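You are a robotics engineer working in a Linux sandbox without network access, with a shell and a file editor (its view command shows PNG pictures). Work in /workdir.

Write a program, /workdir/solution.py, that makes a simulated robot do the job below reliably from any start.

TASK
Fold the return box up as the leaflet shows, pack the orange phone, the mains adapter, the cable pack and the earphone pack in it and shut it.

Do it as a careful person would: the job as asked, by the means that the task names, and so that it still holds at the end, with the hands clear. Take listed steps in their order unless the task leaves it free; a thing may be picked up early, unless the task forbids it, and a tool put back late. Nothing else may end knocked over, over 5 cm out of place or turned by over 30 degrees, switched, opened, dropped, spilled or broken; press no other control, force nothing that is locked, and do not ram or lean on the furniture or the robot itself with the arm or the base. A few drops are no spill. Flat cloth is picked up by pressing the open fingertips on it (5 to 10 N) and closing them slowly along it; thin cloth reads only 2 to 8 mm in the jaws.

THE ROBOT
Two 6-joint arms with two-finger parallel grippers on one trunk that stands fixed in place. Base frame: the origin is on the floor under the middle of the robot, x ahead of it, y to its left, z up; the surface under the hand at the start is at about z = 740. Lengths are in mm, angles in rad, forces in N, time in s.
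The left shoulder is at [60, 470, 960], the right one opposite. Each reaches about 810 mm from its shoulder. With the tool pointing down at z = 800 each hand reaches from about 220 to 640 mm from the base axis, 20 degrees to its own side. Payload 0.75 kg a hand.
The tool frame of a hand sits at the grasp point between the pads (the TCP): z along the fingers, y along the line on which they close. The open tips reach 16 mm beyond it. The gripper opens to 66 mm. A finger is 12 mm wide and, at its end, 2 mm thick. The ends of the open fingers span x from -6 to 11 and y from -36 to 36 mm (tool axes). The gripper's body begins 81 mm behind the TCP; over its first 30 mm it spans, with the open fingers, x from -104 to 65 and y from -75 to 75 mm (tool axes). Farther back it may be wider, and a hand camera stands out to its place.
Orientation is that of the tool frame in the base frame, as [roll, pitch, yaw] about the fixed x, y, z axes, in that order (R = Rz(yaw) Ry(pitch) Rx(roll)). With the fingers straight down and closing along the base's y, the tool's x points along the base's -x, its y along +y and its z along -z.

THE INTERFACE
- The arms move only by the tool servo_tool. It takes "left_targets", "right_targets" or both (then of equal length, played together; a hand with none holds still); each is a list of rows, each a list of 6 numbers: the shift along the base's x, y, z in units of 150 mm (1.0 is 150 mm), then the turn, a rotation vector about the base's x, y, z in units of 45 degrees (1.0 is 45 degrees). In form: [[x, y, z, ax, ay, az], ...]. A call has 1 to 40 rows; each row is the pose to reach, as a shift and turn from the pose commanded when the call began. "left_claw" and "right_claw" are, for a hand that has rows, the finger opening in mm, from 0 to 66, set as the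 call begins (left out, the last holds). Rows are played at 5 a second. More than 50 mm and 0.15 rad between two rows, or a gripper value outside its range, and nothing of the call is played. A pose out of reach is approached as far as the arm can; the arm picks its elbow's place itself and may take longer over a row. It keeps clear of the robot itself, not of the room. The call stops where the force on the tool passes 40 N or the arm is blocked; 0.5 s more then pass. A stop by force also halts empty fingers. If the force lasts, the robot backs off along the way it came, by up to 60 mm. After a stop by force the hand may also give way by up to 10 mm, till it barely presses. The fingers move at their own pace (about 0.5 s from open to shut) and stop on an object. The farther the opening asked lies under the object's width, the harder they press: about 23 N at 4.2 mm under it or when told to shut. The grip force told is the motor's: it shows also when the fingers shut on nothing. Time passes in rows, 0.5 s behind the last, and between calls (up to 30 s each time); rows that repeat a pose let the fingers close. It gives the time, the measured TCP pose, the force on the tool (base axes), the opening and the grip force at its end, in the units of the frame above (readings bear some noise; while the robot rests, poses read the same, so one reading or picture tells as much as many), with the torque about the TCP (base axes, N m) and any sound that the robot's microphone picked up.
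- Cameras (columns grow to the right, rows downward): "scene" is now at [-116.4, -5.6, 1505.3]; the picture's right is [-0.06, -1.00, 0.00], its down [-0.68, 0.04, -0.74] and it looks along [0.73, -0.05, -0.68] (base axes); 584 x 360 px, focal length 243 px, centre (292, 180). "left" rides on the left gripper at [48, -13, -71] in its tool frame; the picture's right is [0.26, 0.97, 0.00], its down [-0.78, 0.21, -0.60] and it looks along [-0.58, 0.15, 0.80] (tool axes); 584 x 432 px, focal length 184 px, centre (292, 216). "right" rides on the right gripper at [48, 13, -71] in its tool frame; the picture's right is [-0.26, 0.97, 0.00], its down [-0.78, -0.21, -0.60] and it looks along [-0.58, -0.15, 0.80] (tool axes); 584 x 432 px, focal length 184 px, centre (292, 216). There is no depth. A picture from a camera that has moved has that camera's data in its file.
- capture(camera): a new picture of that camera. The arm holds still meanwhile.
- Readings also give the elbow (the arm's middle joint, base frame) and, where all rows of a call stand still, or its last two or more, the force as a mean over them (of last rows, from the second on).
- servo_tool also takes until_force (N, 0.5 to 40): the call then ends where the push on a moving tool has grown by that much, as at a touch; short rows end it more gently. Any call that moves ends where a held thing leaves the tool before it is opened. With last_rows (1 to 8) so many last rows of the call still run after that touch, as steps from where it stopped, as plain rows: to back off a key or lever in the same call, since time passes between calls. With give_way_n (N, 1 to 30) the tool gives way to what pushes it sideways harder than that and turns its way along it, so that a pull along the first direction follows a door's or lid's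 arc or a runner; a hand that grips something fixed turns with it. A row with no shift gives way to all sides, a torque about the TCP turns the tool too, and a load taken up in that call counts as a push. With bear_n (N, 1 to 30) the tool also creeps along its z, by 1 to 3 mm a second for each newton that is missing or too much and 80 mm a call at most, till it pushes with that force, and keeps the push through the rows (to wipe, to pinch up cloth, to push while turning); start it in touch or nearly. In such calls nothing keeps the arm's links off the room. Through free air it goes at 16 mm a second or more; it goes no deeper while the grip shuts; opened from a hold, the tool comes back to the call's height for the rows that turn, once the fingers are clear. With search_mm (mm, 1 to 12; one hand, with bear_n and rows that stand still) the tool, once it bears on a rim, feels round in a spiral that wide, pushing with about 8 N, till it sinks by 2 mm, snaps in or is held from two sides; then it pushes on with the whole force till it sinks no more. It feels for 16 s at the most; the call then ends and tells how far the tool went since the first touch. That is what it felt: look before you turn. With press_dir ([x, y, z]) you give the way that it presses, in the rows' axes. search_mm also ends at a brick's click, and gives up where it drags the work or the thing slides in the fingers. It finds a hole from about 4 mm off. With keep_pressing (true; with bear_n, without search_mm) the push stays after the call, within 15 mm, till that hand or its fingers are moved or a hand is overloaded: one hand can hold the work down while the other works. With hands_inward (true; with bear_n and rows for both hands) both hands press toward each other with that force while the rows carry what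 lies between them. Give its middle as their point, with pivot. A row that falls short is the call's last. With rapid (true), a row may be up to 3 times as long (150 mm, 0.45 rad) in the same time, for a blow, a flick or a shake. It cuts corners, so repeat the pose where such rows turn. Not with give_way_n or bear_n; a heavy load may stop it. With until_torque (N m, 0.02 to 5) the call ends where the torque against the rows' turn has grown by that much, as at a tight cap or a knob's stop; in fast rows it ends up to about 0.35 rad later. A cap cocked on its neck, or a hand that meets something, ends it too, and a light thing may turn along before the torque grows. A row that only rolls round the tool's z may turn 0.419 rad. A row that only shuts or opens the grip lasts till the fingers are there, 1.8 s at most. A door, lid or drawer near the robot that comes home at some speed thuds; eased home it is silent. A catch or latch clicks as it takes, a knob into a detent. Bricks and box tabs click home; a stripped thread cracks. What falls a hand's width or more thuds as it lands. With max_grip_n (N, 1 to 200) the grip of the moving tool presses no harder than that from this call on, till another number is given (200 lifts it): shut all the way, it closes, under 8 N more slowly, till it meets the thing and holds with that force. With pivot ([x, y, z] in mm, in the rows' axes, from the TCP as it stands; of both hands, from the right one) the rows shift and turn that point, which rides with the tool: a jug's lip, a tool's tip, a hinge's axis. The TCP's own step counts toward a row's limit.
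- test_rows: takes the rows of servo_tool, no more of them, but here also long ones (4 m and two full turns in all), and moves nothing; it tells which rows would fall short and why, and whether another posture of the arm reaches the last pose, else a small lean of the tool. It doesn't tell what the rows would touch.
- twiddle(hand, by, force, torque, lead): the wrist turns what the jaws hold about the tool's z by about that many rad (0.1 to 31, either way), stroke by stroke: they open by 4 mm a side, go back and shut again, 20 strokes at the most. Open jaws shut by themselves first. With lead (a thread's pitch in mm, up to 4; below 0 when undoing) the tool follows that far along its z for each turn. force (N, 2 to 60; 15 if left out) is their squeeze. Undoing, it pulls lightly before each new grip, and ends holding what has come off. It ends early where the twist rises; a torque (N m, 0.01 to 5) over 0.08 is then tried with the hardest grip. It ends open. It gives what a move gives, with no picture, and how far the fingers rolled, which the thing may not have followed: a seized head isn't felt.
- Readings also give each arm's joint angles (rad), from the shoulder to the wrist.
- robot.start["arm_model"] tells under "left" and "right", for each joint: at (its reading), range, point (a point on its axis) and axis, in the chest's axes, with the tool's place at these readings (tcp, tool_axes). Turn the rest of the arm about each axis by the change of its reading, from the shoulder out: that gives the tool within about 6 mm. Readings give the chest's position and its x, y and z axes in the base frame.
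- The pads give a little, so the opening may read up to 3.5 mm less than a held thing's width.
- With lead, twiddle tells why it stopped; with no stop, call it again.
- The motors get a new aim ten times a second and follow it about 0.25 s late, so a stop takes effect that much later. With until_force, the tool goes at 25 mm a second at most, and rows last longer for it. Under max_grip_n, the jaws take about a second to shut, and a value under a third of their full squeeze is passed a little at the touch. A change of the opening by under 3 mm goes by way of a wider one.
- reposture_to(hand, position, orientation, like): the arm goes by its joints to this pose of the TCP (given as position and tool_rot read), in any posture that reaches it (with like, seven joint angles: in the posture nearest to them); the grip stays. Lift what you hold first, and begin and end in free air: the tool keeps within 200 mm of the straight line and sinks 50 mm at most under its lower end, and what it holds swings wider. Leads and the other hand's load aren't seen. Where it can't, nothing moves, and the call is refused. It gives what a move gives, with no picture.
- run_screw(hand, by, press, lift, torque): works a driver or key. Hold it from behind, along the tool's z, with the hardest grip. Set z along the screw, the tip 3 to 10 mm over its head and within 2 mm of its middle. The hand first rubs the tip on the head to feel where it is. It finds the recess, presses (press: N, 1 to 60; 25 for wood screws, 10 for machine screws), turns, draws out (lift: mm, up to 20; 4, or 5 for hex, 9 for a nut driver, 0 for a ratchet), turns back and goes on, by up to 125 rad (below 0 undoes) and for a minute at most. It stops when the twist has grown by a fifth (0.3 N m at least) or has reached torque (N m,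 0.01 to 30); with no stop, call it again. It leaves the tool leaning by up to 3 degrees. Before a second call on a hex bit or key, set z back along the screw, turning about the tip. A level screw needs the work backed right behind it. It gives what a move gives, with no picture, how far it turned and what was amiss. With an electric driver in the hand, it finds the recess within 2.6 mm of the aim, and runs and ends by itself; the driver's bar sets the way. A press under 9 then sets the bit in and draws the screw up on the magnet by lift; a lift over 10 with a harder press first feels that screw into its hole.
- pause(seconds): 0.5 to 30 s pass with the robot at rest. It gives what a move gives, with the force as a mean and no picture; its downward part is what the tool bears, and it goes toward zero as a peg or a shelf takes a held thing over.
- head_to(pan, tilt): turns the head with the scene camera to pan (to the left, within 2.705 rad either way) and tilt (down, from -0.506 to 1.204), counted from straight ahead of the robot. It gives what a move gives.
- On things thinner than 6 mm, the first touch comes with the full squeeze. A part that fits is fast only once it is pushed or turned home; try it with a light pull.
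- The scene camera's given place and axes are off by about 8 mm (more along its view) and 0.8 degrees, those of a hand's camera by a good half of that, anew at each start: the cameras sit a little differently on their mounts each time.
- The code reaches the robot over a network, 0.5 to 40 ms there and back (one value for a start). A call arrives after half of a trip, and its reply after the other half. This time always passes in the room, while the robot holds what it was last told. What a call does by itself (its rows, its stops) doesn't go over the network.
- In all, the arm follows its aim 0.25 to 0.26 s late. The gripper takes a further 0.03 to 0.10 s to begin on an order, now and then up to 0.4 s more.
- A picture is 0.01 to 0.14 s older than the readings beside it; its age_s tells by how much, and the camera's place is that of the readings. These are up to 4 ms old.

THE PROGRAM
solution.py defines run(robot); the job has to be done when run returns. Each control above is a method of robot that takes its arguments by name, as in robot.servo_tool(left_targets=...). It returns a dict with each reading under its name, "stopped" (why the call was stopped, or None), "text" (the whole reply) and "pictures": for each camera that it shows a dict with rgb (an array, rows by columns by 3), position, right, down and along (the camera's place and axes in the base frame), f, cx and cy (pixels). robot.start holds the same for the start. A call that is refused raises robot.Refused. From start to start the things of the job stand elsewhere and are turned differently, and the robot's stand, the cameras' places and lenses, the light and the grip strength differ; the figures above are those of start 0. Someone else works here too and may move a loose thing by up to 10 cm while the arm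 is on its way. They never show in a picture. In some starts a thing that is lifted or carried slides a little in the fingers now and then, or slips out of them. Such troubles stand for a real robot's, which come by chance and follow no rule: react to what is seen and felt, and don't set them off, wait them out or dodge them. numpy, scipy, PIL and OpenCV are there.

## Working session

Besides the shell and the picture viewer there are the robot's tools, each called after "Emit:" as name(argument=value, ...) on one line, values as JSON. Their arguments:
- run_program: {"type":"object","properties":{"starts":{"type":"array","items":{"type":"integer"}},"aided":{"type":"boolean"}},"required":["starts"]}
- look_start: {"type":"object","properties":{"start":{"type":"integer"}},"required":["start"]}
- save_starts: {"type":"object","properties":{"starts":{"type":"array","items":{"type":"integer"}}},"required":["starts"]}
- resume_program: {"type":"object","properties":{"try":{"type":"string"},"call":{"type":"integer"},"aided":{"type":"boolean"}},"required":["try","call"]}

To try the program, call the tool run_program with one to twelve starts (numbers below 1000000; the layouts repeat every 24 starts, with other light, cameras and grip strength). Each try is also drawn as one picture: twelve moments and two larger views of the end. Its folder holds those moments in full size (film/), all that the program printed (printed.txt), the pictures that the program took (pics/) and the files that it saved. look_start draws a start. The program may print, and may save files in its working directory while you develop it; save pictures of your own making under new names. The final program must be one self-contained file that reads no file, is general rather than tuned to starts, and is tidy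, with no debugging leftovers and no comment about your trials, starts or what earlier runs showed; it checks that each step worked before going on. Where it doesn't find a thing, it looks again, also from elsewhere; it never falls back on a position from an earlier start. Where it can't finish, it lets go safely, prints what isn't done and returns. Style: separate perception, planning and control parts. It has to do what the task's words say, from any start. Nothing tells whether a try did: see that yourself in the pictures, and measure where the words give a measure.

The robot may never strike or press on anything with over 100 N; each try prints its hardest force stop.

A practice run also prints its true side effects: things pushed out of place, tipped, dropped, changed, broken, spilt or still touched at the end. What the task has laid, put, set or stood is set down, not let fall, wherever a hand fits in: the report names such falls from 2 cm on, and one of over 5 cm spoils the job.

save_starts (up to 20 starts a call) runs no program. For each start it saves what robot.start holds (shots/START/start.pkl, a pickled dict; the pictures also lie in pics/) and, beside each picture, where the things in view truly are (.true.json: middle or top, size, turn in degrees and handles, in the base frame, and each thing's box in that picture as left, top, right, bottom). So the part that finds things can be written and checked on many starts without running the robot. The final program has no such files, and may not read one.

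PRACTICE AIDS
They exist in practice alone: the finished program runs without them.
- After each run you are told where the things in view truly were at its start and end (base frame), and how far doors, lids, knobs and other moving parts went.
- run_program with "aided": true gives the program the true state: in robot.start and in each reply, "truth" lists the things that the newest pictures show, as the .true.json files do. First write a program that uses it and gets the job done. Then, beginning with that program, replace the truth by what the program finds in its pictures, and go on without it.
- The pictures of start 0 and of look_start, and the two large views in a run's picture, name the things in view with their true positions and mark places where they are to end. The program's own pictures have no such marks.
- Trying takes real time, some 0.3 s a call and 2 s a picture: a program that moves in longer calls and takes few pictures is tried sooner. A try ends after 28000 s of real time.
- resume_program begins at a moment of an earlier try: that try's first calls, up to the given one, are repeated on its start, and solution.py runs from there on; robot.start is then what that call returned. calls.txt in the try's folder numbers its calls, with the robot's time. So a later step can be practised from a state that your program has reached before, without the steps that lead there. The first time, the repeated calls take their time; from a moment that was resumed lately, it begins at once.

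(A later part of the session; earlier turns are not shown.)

```bash
cd /workdir && cat src/see.py
```

```text
import cv2
from types import SimpleNamespace
from blank import *

CARD_TINT = 0.5
PLATFORM_X = 220.0      # the robot's own platform hides what lies nearer


def camera_frame(picture):
    axes = Rotation.from_matrix(np.c_[picture["right"], picture["down"], picture["along"]]).as_matrix()
    return frame(axes, picture["position"])


def ramp(values, zero, one):
    return np.clip((values - zero) / (one - zero), 0, 1)


def sample(image, pixels):
    """Interpolated values of an image at pixels of any shape."""
    flat = pixels.reshape(-1, 2).astype(np.float32)
    grid = np.resize(flat, (len(flat) // 1024 + 1, 1024, 2)) if len(flat) else np.zeros((1, 1, 2), np.float32)
    values = cv2.remap(image, grid, None, cv2.INTER_LINEAR, borderMode=cv2.BORDER_REPLICATE)
    return values.reshape(-1, *image.shape[2:])[:len(flat)].reshape(pixels.shape[:-1] + image.shape[2:])


class View:
    """One picture, with maps of its light, its tint against the table's, the card in it and what hides things."""

    def __init__(self, camera, picture):
        self.camera, self.focal = camera, picture["f"]
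        self.middle = np.array([picture["cx"], picture["cy"]]) - 0.5
        self.given = self.pose = camera_frame(picture)
        self.rgb = cv2.GaussianBlur(picture["rgb"].astype(np.float32), (0, 0), 0.7) + 6
        self.light = np.log(self.rgb.mean(2))
        self.tint = np.log(self.rgb[..., :2] / self.rgb[..., 2:])

    def on_table(self):
        """Tint and light at the lit places in the table's plane."""
        pixels, depth = self.project(block(np.arange(280, 680, 8), np.arange(-420, 420, 8), TABLE_Z))
        pixels = pixels[self.shows(pixels, depth)]
        light = sample(self.light, pixels)
        return sample(self.tint, pixels)[light > np.log(75)], light[light > np.log(75)]

    def grey(self):
        """The tint of the table, the least warm of the things that fill much of its plane."""
        tint, _ = self.on_table()
        return np.median(tint[tint[:, 0] < np.percentile(tint[:, 0], 10) + 0.2], axis=0)

    def classify(self, grey, shapes, things):
        self.tint = self.tint - grey.astype(np.float32)
        tint, light = self.on_table()
        self.table_light = np.median(np.r_[light[np.abs(tint).max(1) < 0.06], np.log(130)])
        red, green = self.tint[..., 0], self.tint[..., 1]
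        self.warmth = np.clip(red, 0, CARD_TINT) / CARD_TINT
        self.card = ramp(red, 0.15, 0.35) * ramp(red, 1.25, 1.05) * ramp(np.abs(green - 0.6 * red), 0.26, 0.16)
        robot = np.zeros(red.shape, np.uint8)
        for shape in shapes:
            self.fill(robot, shape)
        self.robot = cv2.dilate(robot, np.ones((7, 7), np.uint8)) > 0
        dark = (self.light < np.log(62)) & (red < 0.3) | (self.light < np.log(26))
        self.dark = cv2.morphologyEx(dark.astype(np.float32), cv2.MORPH_OPEN, np.ones((4, 4), np.uint8))
        self.card, self.warmth = self.card * (1 - self.dark), self.warmth * (1 - self.dark)
        hiding = self.dark.astype(np.uint8) & cv2.dilate(robot, np.ones((25, 25), np.uint8))
        for thing in things:
            self.fill(hiding, thing)
        self.blind = np.maximum(cv2.dilate(hiding, np.ones((3, 3), np.uint8)), self.robot).astype(np.float32)
        self.blind[[0, 1, -2, -1]] = self.blind[:, [0, 1, -2, -1]] = 1

    def project(self, points):
        local = (points - self.pose[:3, 3]) @ self.pose[:3, :3]
        return self.focal * local[..., :2] / np.maximum(local[..., 2:], 1.0) + self.middle, local[..., 2]

    def rays(self, pixels):
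        """Directions in the base frame, one unit deep."""
        return np.c_[(pixels - self.middle) / self.focal, np.ones(len(pixels))] @ self.pose[:3, :3].T

    def on_plane(self, pixels, height):
        rays = self.rays(pixels)
        return self.pose[:3, 3] + rays * (height - self.pose[2, 3]) / np.minimum(rays[:, 2:], -1e-6)

    def shows(self, pixels, depth):
        return (depth > 20) & (pixels > 3).all(-1) & (pixels < np.array(self.light.shape[::-1]) - 4).all(-1)

    def fill(self, mask, points):
        """Mark the outline of a convex body."""
        pixels, depth = self.project(points)
        if (depth > 6).sum() > 2:
            hull = cv2.convexHull(np.clip(pixels[depth > 6] * 8, -30000, 30000).round().astype(np.int32))
            cv2.fillConvexPoly(mask, hull, 1, shift=3)


class Outline:
    """Points along all edges of the blank's panels, and how a camera sees them."""

    def __init__(self, step=6.0):
        self.table_edge = 295.0
        self.sides = np.tile([0.0, 0.0, 1.0], (len(PANELS), 8, 1))
        rows = []
        for index, panel in enumerate(PANELS.values()):
            for k, (a, b) in enumerate(zip(panel.outline, np.roll(panel.outline, -1, 0))):
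                along, count = unit(b - a), int(np.linalg.norm(b - a) / step)
                outward = np.array([along[1], -along[0]])
                self.sides[index, k] = [*outward, outward @ a]
                rows += [(*(a + (b - a) * (i + 0.5) / count), 0, *outward, 0, index) for i in range(count)]
        rows = np.array(rows)
        at_tabs = (rows[:, 1] < -176) & (np.abs(rows[:, 0]) > TABS[0]) & (np.abs(rows[:, 0]) < TABS[1])
        rows = rows[~at_tabs]
        self.points, self.outward, self.panel = rows[:, :3], rows[:, 3:6], rows[:, 6].astype(int)
        beyond = np.broadcast_to((self.points + 0.3 * self.outward)[:, :2], (len(PANELS), len(rows), 2))
        self.crease = (self.outside(beyond) < 0).any(0)

    def outside(self, flat):
        """How far points (a set for each panel) lie outside of that panel."""
        return (flat @ self.sides[:, :, :2].transpose(0, 2, 1) - self.sides[:, None, :, 2]).max(2)

    def depths(self, frames, eye, rays, margin):
        """The depth at which each ray meets each panel; infinite where it misses."""
        origins = ((eye - frames[:, :3, 3])[:, None] @ frames[:, :3, :3])
        ways = rays @ frames[:, :3, :3]
        depth = -origins[..., 2] / np.where(np.abs(ways[..., 2]) < 1e-9, 1e-9, ways[..., 2])
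        inside = self.outside(origins[..., :2] + ways[..., :2] * depth[..., None]) < margin
        return np.where(inside & (depth > 0), depth, np.inf)

    def seen(self, view, place, angles, names):
        """The named panels' edges that the view shows, against card, the room (free) or the table (plain)."""
        frames = np.array([place @ f for f in folded(angles).values()])
        chosen = np.isin(self.panel, [i for i, name in enumerate(PANELS) if name in names])
        panel, crease, eye = self.panel[chosen], self.crease[chosen], view.pose[:3, 3]
        axes = frames[panel, :3, :3]
        points = np.einsum("nij,nj->ni", axes, self.points[chosen]) + frames[panel, :3, 3]
        outward = np.einsum("nij,nj->ni", axes, self.outward[chosen])
        facing = axes[:, :, 2] * np.sign(np.sum(axes[:, :, 2] * (eye - points), 1))[:, None]
        across = np.cross(np.cross(facing, outward), points - eye)
        across *= (np.sign(np.sum(across * outward, 1)) / (np.linalg.norm(across, axis=1) + 1e-9))[:, None]
        normal = (across @ view.pose[:3, :3])[:, :2]
        normal /= np.linalg.norm(normal, axis=1)[:, None] + 1e-9
        pixels, depth = view.project(points)
        scale = view.focal / np.maximum(depth, 20)
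        hidden = (self.depths(frames, eye, view.rays(pixels), 1.0) < depth - 5).any(0)
        behind = self.depths(frames, eye, view.rays(pixels + normal * np.maximum(2.5, 5 * scale)[:, None]), 0.0)
        free = np.isinf(behind.min(0))
        ground = frames[behind.argmin(0), :3, 2]
        ground *= np.sign(np.sum(ground * (eye - points), 1))[:, None]
        rim = np.where(crease[:, None], across, facing * np.sign(np.sum(facing * across, 1))[:, None])
        points = points + HALF_CARD * np.where(free[:, None], rim, facing)
        pixels, depth = view.project(points)
        keep = view.shows(pixels, depth) & ~hidden & (free | (np.sum(ground * facing, 1) < 0.9))
        keep &= np.maximum(sample(view.blind, pixels), sample(view.blind, pixels + 2.5 * normal)) < 0.5
        keep &= (points[:, 0] > PLATFORM_X + 6) & (sample(view.dark, pixels - 4 * normal) < 0.5)
        error = np.hypot(np.where(free, 0.4, 0.8), scale * np.where(free, np.where(crease, 0.9, 0.4), 1.4))
        slope = across * (scale / (np.sum(normal * (across @ view.pose[:3, :3])[:, :2], 1) + 1e-9))[:, None]
        x, y, _ = view.on_plane(pixels, TABLE_Z).T
        plain = free & (x > self.table_edge + 12) & (x < 560) & (np.abs(y) < 440)
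        parts = dict(points=points, pixels=pixels, normal=normal, slope=slope, free=free, plain=plain, error=error, panel=panel)
        return SimpleNamespace(**{key: value[keep] for key, value in parts.items()})


def edge_strength(view, edges, shifts):
    """For each edge point and each shift along its normal: how much it looks like its kind of edge, 0 to 1."""
    def read(image, offset):
        return sample(image, edges.pixels[:, None] + (shifts + offset)[..., None] * edges.normal[:, None])

    inner, outer = read(view.card, -2.0), read(view.card, 2.5)
    against_room = (read(view.warmth, -1.0) - read(view.warmth, 1.0)) * (inner > 0.5) * (outer < 0.5)
    against_card = np.tanh(5 * np.abs(read(view.light, -1.0) - read(view.light, 1.0))) * (inner > 0.5) * (outer > 0.5)
    clear = np.maximum(read(view.blind, -2.0), read(view.blind, 2.5)) < 0.5
    return np.maximum(against_room * edges.free[:, None], against_card * ~edges.plain[:, None]) * clear


def match_edges(view, edges, reach):
    """How far each edge truly lies along its normal, and whether it was found within reach."""
    step = 0.5 if reach.max() < 10 else 1.0
    shifts = np.arange(-reach.max() - step, reach.max() + 1.5 * step, step)
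    strength = edge_strength(view, edges, shifts[None])
    peaks = (strength[:, 1:-1] >= strength[:, :-2]) & (strength[:, 1:-1] >= strength[:, 2:])
    weights = np.maximum(1 - 0.6 * (shifts[1:-1] / reach[:, None]) ** 2, 0) * (np.abs(shifts[1:-1]) <= reach[:, None])
    best = (strength[:, 1:-1] * peaks * weights).argmax(1)
    rows = np.arange(len(best))
    before, top, after = (strength[rows, best + k] for k in range(3))
    between = np.clip(0.5 * (before - after) / np.minimum(before - 2 * top + after, -1e-6), -0.5, 0.5)
    return shifts[best + 1] + step * between, (top * peaks[rows, best] * (weights[rows, best] > 0)) > 0.2


def finger_outline(sign):
    """Points on the rim of an open finger's end as its camera sees it, in tool axes, and the rim's direction."""
    rims = (((9.05, 34.4, 16), (15.6, 46.1, -14), 10), ((8, 33, 16), (0.2, 33, 16), 6),
            ((-0.85, 33, 16), (-10.45, 35.35, -14), 10))
    points = [a + np.subtract(b, a) * t for a, b, count in rims for t in np.linspace(0.1, 0.8, count)]
    ways = [unit(np.subtract(b, a)) for a, b, count in rims for _ in range(count)]
    return np.array(points) * [1, sign, 1], np.array(ways) * [1, sign, 1]


def match_finger(view, tool, sign):
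    """Rim points of one finger, their normals in the picture, and how far along those the rim truly lies."""
    points, ways = finger_outline(sign)
    points, ways = apply(tool, points), ways @ tool[:3, :3].T
    pixels = view.project(points)[0]
    normal = (view.project(points + ways)[0] - pixels)[:, ::-1] * [1, -1]
    inward = view.project(apply(tool, [3, 35 * sign, 6]))[0] - pixels
    normal *= (-np.sign(np.sum(normal * inward, 1)) / np.linalg.norm(normal, axis=1))[:, None]
    moves = block(np.arange(-20, 21), np.arange(-20, 21), 0)[:, None, :2]
    contrast = sample(view.light, pixels + moves + 2 * normal) - sample(view.light, pixels + moves - 2 * normal)
    move = moves[np.tanh(3 * contrast).sum(1).argmax(), 0]
    shifts = np.arange(-3, 3.01, 0.25)
    line = (pixels + move)[:, None] + shifts[:, None] * normal[:, None]
    rise = np.exp(sample(view.light, line + 0.7 * normal[:, None])) - np.exp(sample(view.light, line - 0.7 * normal[:, None]))
    weights = np.maximum(rise - 0.6 * rise.max(1)[:, None], 0) + 1e-9
    clear = rise.max(1) > 15
    return points[clear], normal[clear], (normal @ move + weights @ shifts / weights.sum(1))[clear]


class Tracker:
    """Kalman filter over the arms' joint errors, the cameras' mounts, the box's place and its crease angles."""

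    JOINTS = {"left": slice(0, 6), "right": slice(6, 12)}
    MOUNT = {"left": slice(12, 18), "right": slice(18, 24), "scene": slice(24, 30)}
    SHAKE, PLACE, ANGLES = slice(30, 36), slice(36, 39), slice(39, 39 + len(CREASES))
    KNOWN = 6.0

    def __init__(self, start, arms):
        self.arms, self.outline, self.greys, self.mirror = arms, Outline(), {}, 1.0
        self.mounts = {h: inverse(read_pose(start, h)) @ camera_frame(start["pictures"][h]) for h in HANDS}
        self.finger_fits = {hand: 0 for hand in HANDS}
        hand = [2.7, 2.7, 4.3, 0.006, 0.006, 0.006]
        self.shake = np.array([0.7] * 3 + [0.003] * 3)
        self.state = np.zeros(self.ANGLES.stop)
        self.doubt = np.diag(np.r_[[0.012, 0.015, 0.02, 0.03, 0.03, 0.03] * 2, hand, hand, 1.8 * np.array(hand),
                                   self.shake, 10, 10, 0.05, [0.004] * len(CREASES)] ** 2)

    @property
    def place(self):
        return self.place_at(self.state[self.PLACE])

    @property
    def angles(self):
        return dict(zip(CREASES, np.degrees(self.state[self.ANGLES])))

    def place_at(self, spot):
        """The blank's frame at x, y and a heading of its lid; mirrored so that x is the near side."""
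        axes = rot(UP * (spot[2] - np.pi / 2)) @ np.diag([self.mirror, 1, 1])
        return frame(axes, [*spot[:2], TABLE_Z + HALF_CARD])

    def spread(self, name):
        index = self.ANGLES.start + CREASES.index(name)
        return np.degrees(np.sqrt(self.doubt[index, index]))

    def knows(self, names):
        return all(self.spread(name) < self.KNOWN for name in names)

    def reset(self, part, values, spreads):
        self.state[part] = values
        self.doubt[part, :] = self.doubt[:, part] = 0
        self.doubt[part, part] = np.diag(np.square(spreads))

    def expect(self, name, angle, spread):
        """A crease was worked and should now stand at about this angle."""
        index = self.ANGLES.start + CREASES.index(name)
        self.reset(slice(index, index + 1), np.radians(angle), np.radians([spread]))

    def loosen(self, shift):
        """The box may have slid by about so many mm, and its creases and the joints' errors may have crept."""
        self.doubt[self.PLACE, self.PLACE] += np.diag(np.square([shift, shift, shift / 170]))
        self.doubt[:12, :12] += np.diag(np.tile([0.0004] * 3 + [0.0012] * 3, 2) ** 2)
        creeping = [angle > 3 and self.spread(name) < 3.5 for name, angle in self.angles.items()]
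        self.doubt[self.ANGLES, self.ANGLES] += np.diag(np.radians(1.5) ** 2 * np.array(creeping))

    def moved_to(self, place, shift):
        self.reset(self.PLACE, [*place[:2, 3], np.arctan2(place[1, 1], place[0, 1])], [shift, shift, shift / 170])

    def aim(self, view):
        """Give the view its true pose; return how that pose changes with the state."""
        change, mount, shake = np.zeros((6, len(self.state))), self.state[self.MOUNT[view.camera]], self.state[self.SHAKE]
        pose = view.given
        if view.camera in HANDS:
            chain, links = self.arms[view.camera].chain, []
            tool = chain.forward(view.joints + self.state[self.JOINTS[view.camera]], links)[0]
            pose = tool @ self.mounts[view.camera]
            change[:, self.JOINTS[view.camera]] = np.vstack([np.cross(links[1], pose[:3, 3] - links[0]).T, links[1].T])
        change[:, self.MOUNT[view.camera]] = np.kron(np.eye(2), pose[:3, :3])
        change[:, self.SHAKE] = np.eye(6)
        view.pose = displaced(pose @ frame(rot(mount[3:]), mount[:3]), shake)
        return change

    def view(self, camera, picture, things=()):
        """Prepare a picture; things are bodies that may hide the box."""
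        view = View(camera, picture)
        self.reset(self.SHAKE, 0.0, self.shake * (1 if camera not in HANDS or self.arms[camera].free else 2.5))
        if camera in HANDS:
            arm = self.arms[camera]
            view.joints = arm.chain.solve(view.given @ inverse(self.mounts[camera]), arm.q)[0]
        self.aim(view)
        if camera not in self.greys:
            self.greys[camera] = view.grey()
        shapes = [shape for h in HANDS if h != camera for shape in self.arms[h].shapes()]
        if camera in HANDS:
            if self.finger_fits[camera] < 4 and self.arms[camera].opening > 65:
                self.fit_fingers(view)
            shapes += [apply(self.tool(view), part) for part in hand_parts(self.arms[camera].opening)[:2]]
        view.classify(self.greys[camera], shapes, things)
        return view

    def tool(self, view):
        """The pose of the tool that carries this view's camera."""
        mount = self.state[self.MOUNT[view.camera]]
        return view.pose @ inverse(self.mounts[view.camera] @ frame(rot(mount[3:]), mount[:3]))

    def fit_fingers(self, view):
        """The open fingertips show how the camera sits on its mount."""
        points, normal, shifts = (np.concatenate(part) for part in zip(*[match_finger(view, self.tool(view), s) for s in (-1, 1)]))
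        if len(points) < 48:
            return
        local = apply(inverse(view.pose), points)
        slope = np.c_[normal, -np.sum(normal * local[:, :2], 1) / local[:, 2]] * view.focal / local[:, 2:]
        rows = np.zeros((len(points), len(self.state)))
        rows[:, self.MOUNT[view.camera]] = -np.c_[slope, np.cross(local, slope)]
        gain = self.doubt @ rows.T @ np.linalg.inv(rows @ self.doubt @ rows.T + 1.2 ** 2 * np.eye(len(rows)))
        if np.std(rows @ gain @ shifts - shifts) < 0.45:
            self.state += gain @ shifts
            if self.finger_fits[view.camera]:
                self.doubt -= gain @ rows @ self.doubt
            self.finger_fits[view.camera] += 1
            self.aim(view)

    def slopes(self, view, edges, change):
        """How far each edge moves along its normal with each part of the state."""
        slope, place = edges.slope, self.place
        rows = -np.c_[slope, np.cross(edges.points - view.pose[:3, 3], slope)] @ change
        rows[:, self.PLACE] = np.c_[slope[:, :2], np.cross(edges.points - place[:3, 3], slope)[:, 2]]
        frames, names = folded(self.angles), np.array(list(PANELS))[edges.panel]
        for index, name in enumerate(CREASES):
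            pose, moves = place @ frames[name], np.isin(names, carried_by(name))
            lever = edges.points[moves] - apply(pose, PANELS[name].hinge)
            axis = self.mirror * pose[:3, :3] @ PANELS[name].axis
            rows[moves, self.ANGLES.start + index] = np.cross(lever, slope[moves]) @ axis
        return rows

    def refine(self, view, names):
        """Fit the named panels' edges; return the number of free edge points in sight and the share that fit."""
        prior, firmness = self.state.copy(), np.linalg.inv(self.doubt)
        doubt, count, share = self.doubt, 0, 0.0
        for shrink in (1.0, 0.6, 0.35, 0.2, 0.1, 0.0):
            change = self.aim(view)
            edges = self.outline.seen(view, self.place, self.angles, names)
            if len(edges.free) < 12:
                break
            rows = self.slopes(view, edges, change)
            unsure = np.minimum(2.5 * np.sqrt(np.sum(rows @ self.doubt * rows, 1)), 30.0) * shrink
            shifts, found = match_edges(view, edges, np.minimum(unsure + 1.5 + 2 * edges.error, 32.0))
            found &= edges.free | (unsure < 5)
            step = np.zeros(len(prior))
            for width in (1.0, 0.5, 0.3, 0.3):
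                miss = (rows @ step - shifts) / (2 * edges.error + width * unsure)
                weights = found / (2.2 * edges.error + 0.2 * unsure) ** 2 / (1 + miss ** 2) ** 2
                doubt = np.linalg.inv(rows.T @ (rows * weights[:, None]) + firmness)
                step = doubt @ (rows.T @ (weights * shifts) - firmness @ (self.state - prior))
            self.state += step
            fits = found & (np.abs(rows @ step - shifts) < 0.5 + 2 * edges.error)
            count = (edges.plain | fits & edges.free).sum()
            share = (fits & edges.free).sum() / max(count, 1)
        self.aim(view)
        return SimpleNamespace(doubt=(doubt + doubt.T) / 2, count=count, share=share)

    def support(self, view, angles, names):
        """How well the picture bears out the named panels at these angles."""
        edges = self.outline.seen(view, self.place, angles, names)
        if not len(edges.free):
            return 0.0
        shifts = np.outer(0.4 + edges.error, [-1.4, -0.7, 0, 0.7, 1.4])
        strength = (ramp(edge_strength(view, edges, shifts), 0.1, 0.5) * [0.6, 0.9, 1, 0.9, 0.6]).max(1)
        bare = 1 - sample(view.card, edges.pixels - edges.normal * (1.5 + edges.error)[:, None])
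        return float(np.sum(np.where(edges.free, strength - 0.4, 0.7 * strength - 0.3) - 0.6 * bare))

    def search(self, view, name):
        """Try all angles that a crease may have, and take the best one if it stands out."""
        angle, spread = self.angles[name], self.spread(name)
        names = [n for n in carried_by(name) if n == name or self.spread(n) < self.KNOWN]
        step = np.degrees(2.0 / max(PANELS[n].length for n in names))
        tries = np.arange(max(-35.0 if "ear" in name.split() else -1.0, angle - 3 * spread), min(170.0, angle + 3 * spread), step)
        scores = np.array([self.support(view, {**self.angles, name: a}, names) for a in tries])
        scores -= 0.8 * ((tries - angle) / spread) ** 2
        best = scores.argmax()
        rivals = np.r_[scores[np.abs(tries - tries[best]) > 11], -1.0]
        self.note = (name, tries[best], scores[best], rivals.max())  # dev
        if scores[best] > 2.5 and scores[best] > rivals.max() + 2.5:
            self.expect(name, tries[best], 4.0)

    def known_panels(self):
        loose = [n for name in CREASES if self.spread(name) > self.KNOWN for n in carried_by(name)]
        return [name for name in PANELS if name not in loose]

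    def update(self, view):
        """Take in a picture. Return whether the box is where the filter has it; None if too little is in sight."""
        before = self.state.copy(), self.doubt.copy()
        if len(self.known_panels()) < len(PANELS):
            self.refine(view, self.known_panels())
            for name in CREASES:
                if self.spread(name) > self.KNOWN and PANELS[name].parent in self.known_panels():
                    self.search(view, name)
            self.state[:self.ANGLES.start] = before[0][:self.ANGLES.start]
        fit = self.refine(view, self.known_panels())
        self.fit = fit  # dev
        if fit.count < 15 or fit.share < 0.6:
            self.state, self.doubt = before
            self.aim(view)
            return None if fit.count < 15 else False
        self.doubt = fit.doubt
        return True

    def best_spot(self, view, spot, span, turn, step):
        """The place near spot where the box's outline best parts card from the rest, and its score."""
        edges = self.outline.seen(view, self.place_at(spot), self.angles, self.known_panels())
        every = np.flatnonzero(edges.free)[::2]
        out = edges.slope[every] / np.linalg.norm(edges.slope[every], axis=1)[:, None]
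        probes = np.r_[edges.points[every] - step * out, edges.points[every] + step * out] - [*spot[:2], 0]
        signs = np.repeat([1.0, -1.0], len(every)) / max(len(every), 1)
        shifts = block(np.arange(-span, span + 1, step), np.arange(-span, span + 1, step), 0) + [*spot[:2], 0]
        card = (view.card - 0.5) * (1 - view.blind)
        best = (-1.0, spot)
        for angle in np.arange(-turn, turn + 1e-3, step / 170):
            scores = sample(card, view.project(shifts[:, None] + probes @ rot(UP * angle).T)[0]) @ signs
            if scores.max() > best[0]:
                best = (scores.max(), np.r_[shifts[scores.argmax(), :2], spot[2] + angle])
        return best

    def find(self, view, spots, span, turn):
        """Search a scene picture for the box around the given spots; tell whether it was found."""
        rough = [self.best_spot(view, spot, span, turn, 14.0)[1] for spot in spots]
        _, spot = max((self.best_spot(view, spot, 20, 0.12, 5.0) for spot in rough), key=lambda found: found[0])
        before = self.state.copy(), self.doubt.copy()
        self.reset(self.PLACE, spot, [8.0, 8.0, 0.05])
        if self.update(view):
            return True
        self.state, self.doubt = before
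        return False

    def find_blank(self, view):
        spots = [np.array([400.0, -60 * side, side * np.pi / 2]) for side in (-1, 1)]
        if not self.find(view, spots, 168, 0.9):
            return False
        self.mirror = -np.sign(np.sin(self.state[self.PLACE][2]))
        return True
```

```bash
cd /workdir && cat o.sh tr.py; cat src/devjob.py; ls runs | tail -12; ./o.sh 074_start9 "fold in the front ears"; ./o.sh 074_start0 "fold in the front ears"
```

```text
#!/bin/bash
# o.sh RUN [from-pattern]: compact log
f=$(ls -d /workdir/runs/$1* | head -1)/out.txt
if [ -n "$2" ]; then sed -n "/$2/,\$p" $f; else tail -n +11 $f; fi | grep -v '^  File\|^    [~^ ]*$\|^    self\.\|^    raise\|^Traceback\|^$' | sed 's/ the commanded pose is now the//; s/(the reading.*the stop);//; s/stopped in row/row/; s/Trouble while trying to //' | cut -c1-170
"""tr.py RUN a b names: per-call tool pos in box frame"""
from rp import *
st,calls,looks=load(sys.argv[1]); a,b=int(sys.argv[2]),int(sys.argv[3]); h=sys.argv[4]; names=[n for n in CREASES if abbr(n) in sys.argv[5:] and n!='far wing' or n in sys.argv[5:]]
ch=Chain(pickle.load(open('/workdir/shots/0/start.pkl','rb')),h) if 'arm_model' not in st else Chain(st,h)
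for n,name,w,r,ang,place in calls:
    if a<=n<=b and name!='capture':
        lk=[l for l in looks if l['n']<=n] or looks[:1]; lk=lk[-1]; s=lk.get('after',lk['snap']['state']); off=s[Tracker.JOINTS[h]]
        q=ch.solve(read_pose(r,h),np.array(r[h+'_joint angles'])[ch.used])[0]; T=ch.forward(q+off)[0]
        est=frame(rot(UP*(s[38]-np.pi/2))@np.diag([lk['snap']['mirror'],1,1]),[*s[36:38],741.5]); e=est[:3,3]-lk['true'].place[:3,3]
        P=inverse(frame(place[:3,:3],place[:3,3]+e))@T; w_=r[h+'_gripper_width']
        tips=apply(P,[[4,-w_/2,16],[4,w_/2,16]]); F=place[:3,:3].T@np.array(r[h+'_contact_force'])
        print(n,w.split('>')[-1][:10],*[','.join(f'{x:.0f}' for x in t) for t in (tips if w_>3 else tips[:1])],f'w{w_:.0f} F',','.join(f'{x:.0f}' for x in F),'/'.join(f'{ang[k]:.0f}' for k in names),f'b{place[0,3]:.0f},{place[1,3]:.0f}')
from dev import *
from hands import *
import os,glob,time
NAMES={'front wall':'front wall','wall top':'wall top','inner wall':'inner wall','back wall':'back wall','lid':'lid','lid flap':'flap'}
for a,b in (('side','side'),('front ear','front ear'),('back ear','back ear'),('lid wing','wing')):
    NAMES['right '+a]='near '+b; NAMES['left '+a]='far '+b
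def abbr(n): return ''.join(w[0] for w in n.split()).upper() if ' ' in n else n
class TrueBox:
    def __init__(s): s.angles={n:0. for n in PANELS if n!='base'}; s.place=None; s.items={}; s.seen=[]
    def update(s,r):
        T=truth(r); b=T.get('return box')
        for n,t in T.items():
            if 'size' in t and 'centre' in t and n!='return box': s.items[n]=t
        if not b: return
        flip=abs(b['yaw'])<90
        def nm(n):
            n=NAMES[n]
            return n.replace('near','@').replace('far','near').replace('@','far') if flip else n
        parts={nm(n[11:]):t for n,t in T.items() if 'now' in t and n[11:] in NAMES}; s.seen=list(parts)
        for n,t in parts.items(): s.angles[n]=t['now']
        F=folded(s.angles); yaw=np.radians(b['yaw']); M=np.diag([-1. if flip else 1,1,1])
        P=[np.zeros(3)]+[apply(F[PANELS[n].parent],PANELS[n].hinge) for n in parts if PANELS[n].parent in list(parts)+['base'] and 'ear' not in n and 'wing' not in n]
        Q=[b['centre']]+[t['pivot'] for n,t in parts.items() if PANELS[n].parent in list(parts)+['base'] and 'ear' not in n and 'wing' not in n]
        P=(np.array(P)@M)[:,:2]; Q=np.array(Q)[:,:2]; p,q=P-P.mean(0),Q-Q.mean(0)
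        yaw=np.arctan2((p[:,0]*q[:,1]-p[:,1]*q[:,0]).sum()+3000*np.sin(yaw),(p*q).sum()+3000*np.cos(yaw)); R=rot([0,0,yaw])
        s.place=frame(R@M,[*(Q.mean(0)-R[:2,:2]@P.mean(0)),741.5]); s.yaw=np.degrees(yaw)%360; s.tilt=b['tilt']; s.z=b['centre'][2]
    def __str__(s): return f"[{s.place[0,3]:.0f} {s.place[1,3]:.0f} {s.yaw:.1f}"+(f" t{s.tilt} z{s.z:.0f}" if s.tilt else '')+"] "+' '.join(f'{abbr(n)}{v:.0f}'+('' if n in s.seen else '?') for n,v in s.angles.items() if abs(v)>.6)
def staged(Job,stages):
    def run(robot):
        rec=Rec(robot); first=0; base=0
        if os.path.exists('/workdir/from.txt'):
            r,name=open('/workdir/from.txt').read().split()
            job,base=pickle.load(open(glob.glob('/workdir/runs/'+r+'*')[0]+f'/{name}.snap','rb')); job.__class__=Job; job.robot=job.arms.robot=rec; job.hands.__dict__={**Hands(job.arms,job.box).__dict__,**job.hands.__dict__}; first=stages.index(name)+1
        else: job=Job(rec)
        try:
            for name in stages[first:]:
                getattr(job,name)(); say('==',name,'call',base+rec.n,'clock',job.arms.reply['clock'],'out',job.box)
                job.robot=job.arms.robot=None; pickle.dump((job,base+rec.n),open(f'{name}.snap','wb')); job.robot=job.arms.robot=rec
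        except Exception:
            import traceback; say(traceback.format_exc(-4)); job.rep('failed')
        finally: rec.save(); robot.head_to(pan=2.0, tilt=-0.5)
    return run
069_start7
069_start9
070_start0
071_start0
072_start0
072_start9
073_start0
073_start14
073_start9
074_start0
074_start14
074_start9
- fold in the front ears @246
  262r 71/0.96 e7,4,-0.2 swing_ear
  275r 88/0.95 e7,4,-0.0 NFE85:86 swing_ear
  278r 46/0.91 e6,5,-0.2 swing_ear
  290r 84/0.98 e6,6,0.1 NS82?:87 FFE86:87 swing_ear
  296r 86/0.99 e6,5,-0.1 NS90:89 square_side
  302r 86/0.95 e4,6,0.6 FS85:84 square_side
  307s 261/0.99 e8,4,0.1 
== fold_ears call 307 clock 456 [382 3 359.1] NS90? NFE85? NBE92? FS85? FFE86? FBE90?
- lock the front wall @307
  321r 27/1.00 e6,3,0.1 lift_edge
  339r 28/0.96 e7,3,-0.2 FW3:2 WT19:26~3 IW12:6~3 lift_edge
  362r 123/0.95 e7,4,0.2 FW49:50 WT19:25 IW13:6 FBE90:86 fold_front
  !396 STOP row 1 (right hand): the held thing left the tool; fold_front>lock_front
  !397 STOP row 1 (right hand): the held thing left the tool; fold_front>lock_front
  !402 STOP row 1 (right hand): the held thing left the tool; fold_front>lock_front
  !408 heard click, click fold_front>lock_front
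  413s 330/0.87 e7,3,0.4 FW90?:87 WT80:92 IW99?:92 NFE90?:89 FS89?:94 FFE90?:89 FBE90?:86 
== fold_front call 413 clock 584 [385 3 359.5] FW90? WT80 IW99? NS90? NFE90? NBE92 FS89? FFE90? FBE90?
END [385 3 359.5] FW90? WT80 IW99? NS90? NFE90? NBE92 FS89? FFE90? FBE90? ora[-104.  386.    6.] mai[ 26. 417.  10.] cab[-268. -377.    8.] ear[  61. -379.    8.]
- fold in the front ears @194
  208l 57/0.95 e-7,-4,-0.4 swing_ear
  221l 78/0.95 e-6,-3,-0.0 NFE88:87 swing_ear
  224l 46/1.00 e-6,-4,-0.1 swing_ear
  236l 87/0.98 e-6,-4,-0.2 FFE86:83 swing_ear
  242l 74/0.96 e-6,-5,0.2 NS90:89 square_side
  !! fold in the front ears: the left hand cannot reach [549.  23. 796.]
  251s 264/0.98 e-5,-2,-0.2 
== fold_ears call 251 clock 380 [426 -7 177.8] NS90? NFE88? NBE92? FS75? FFE86? FBE90?
- lock the front wall @251
  265l 26/1.00 e-5,-3,-0.1 lift_edge
  282l 28/0.96 e-3,-3,-0.0 FW11:8 WT6:20~3 IW17:6~3 lift_edge
  304l 86/1.00 e-4,-5,-0.2 FW50:48 WT7:20~3 IW17:6 fold_front
  !330 STOP row 1 (left hand): the held thing left the tool;  fold_front>lock_front
  !334 STOP row 1 (left hand): the held thing left the tool;  fold_front>lock_front
  !338 STOP row 1 (left hand): the held thing left the tool;  fold_front>lock_front
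  !! lock the front wall: the inner wall does not come in
  354s 255/0.95 e-3,0,-0.2 FW52?:47 WT9:44~5 IW72?:35~25 FS84?:81 
- lock the front wall @354
  368l 73/1.00 e-5,-3,-0.5 WT9:40~4 IW72:35~25 fold_front
  !! lock the front wall: the front wall is not seen to rise
  376s 287/0.98 e-6,-2,-0.2 WT9:38~3 IW72?:47 FS84?:87 
              self.folder.fold_front, 2)
    return _step(s,task,done,w,*a,**k)
job.Unfinished: could not lock the front wall
END [432 -15 176.9] FW51? WT9 IW72? NS88? NFE88? NBE92 FS84? FFE86? FBE90? ora[  49. -390.    6.] mai[-187. -302.   10.] cab[ 77. 365.   8.] ear[-215.  324.    8.]
```

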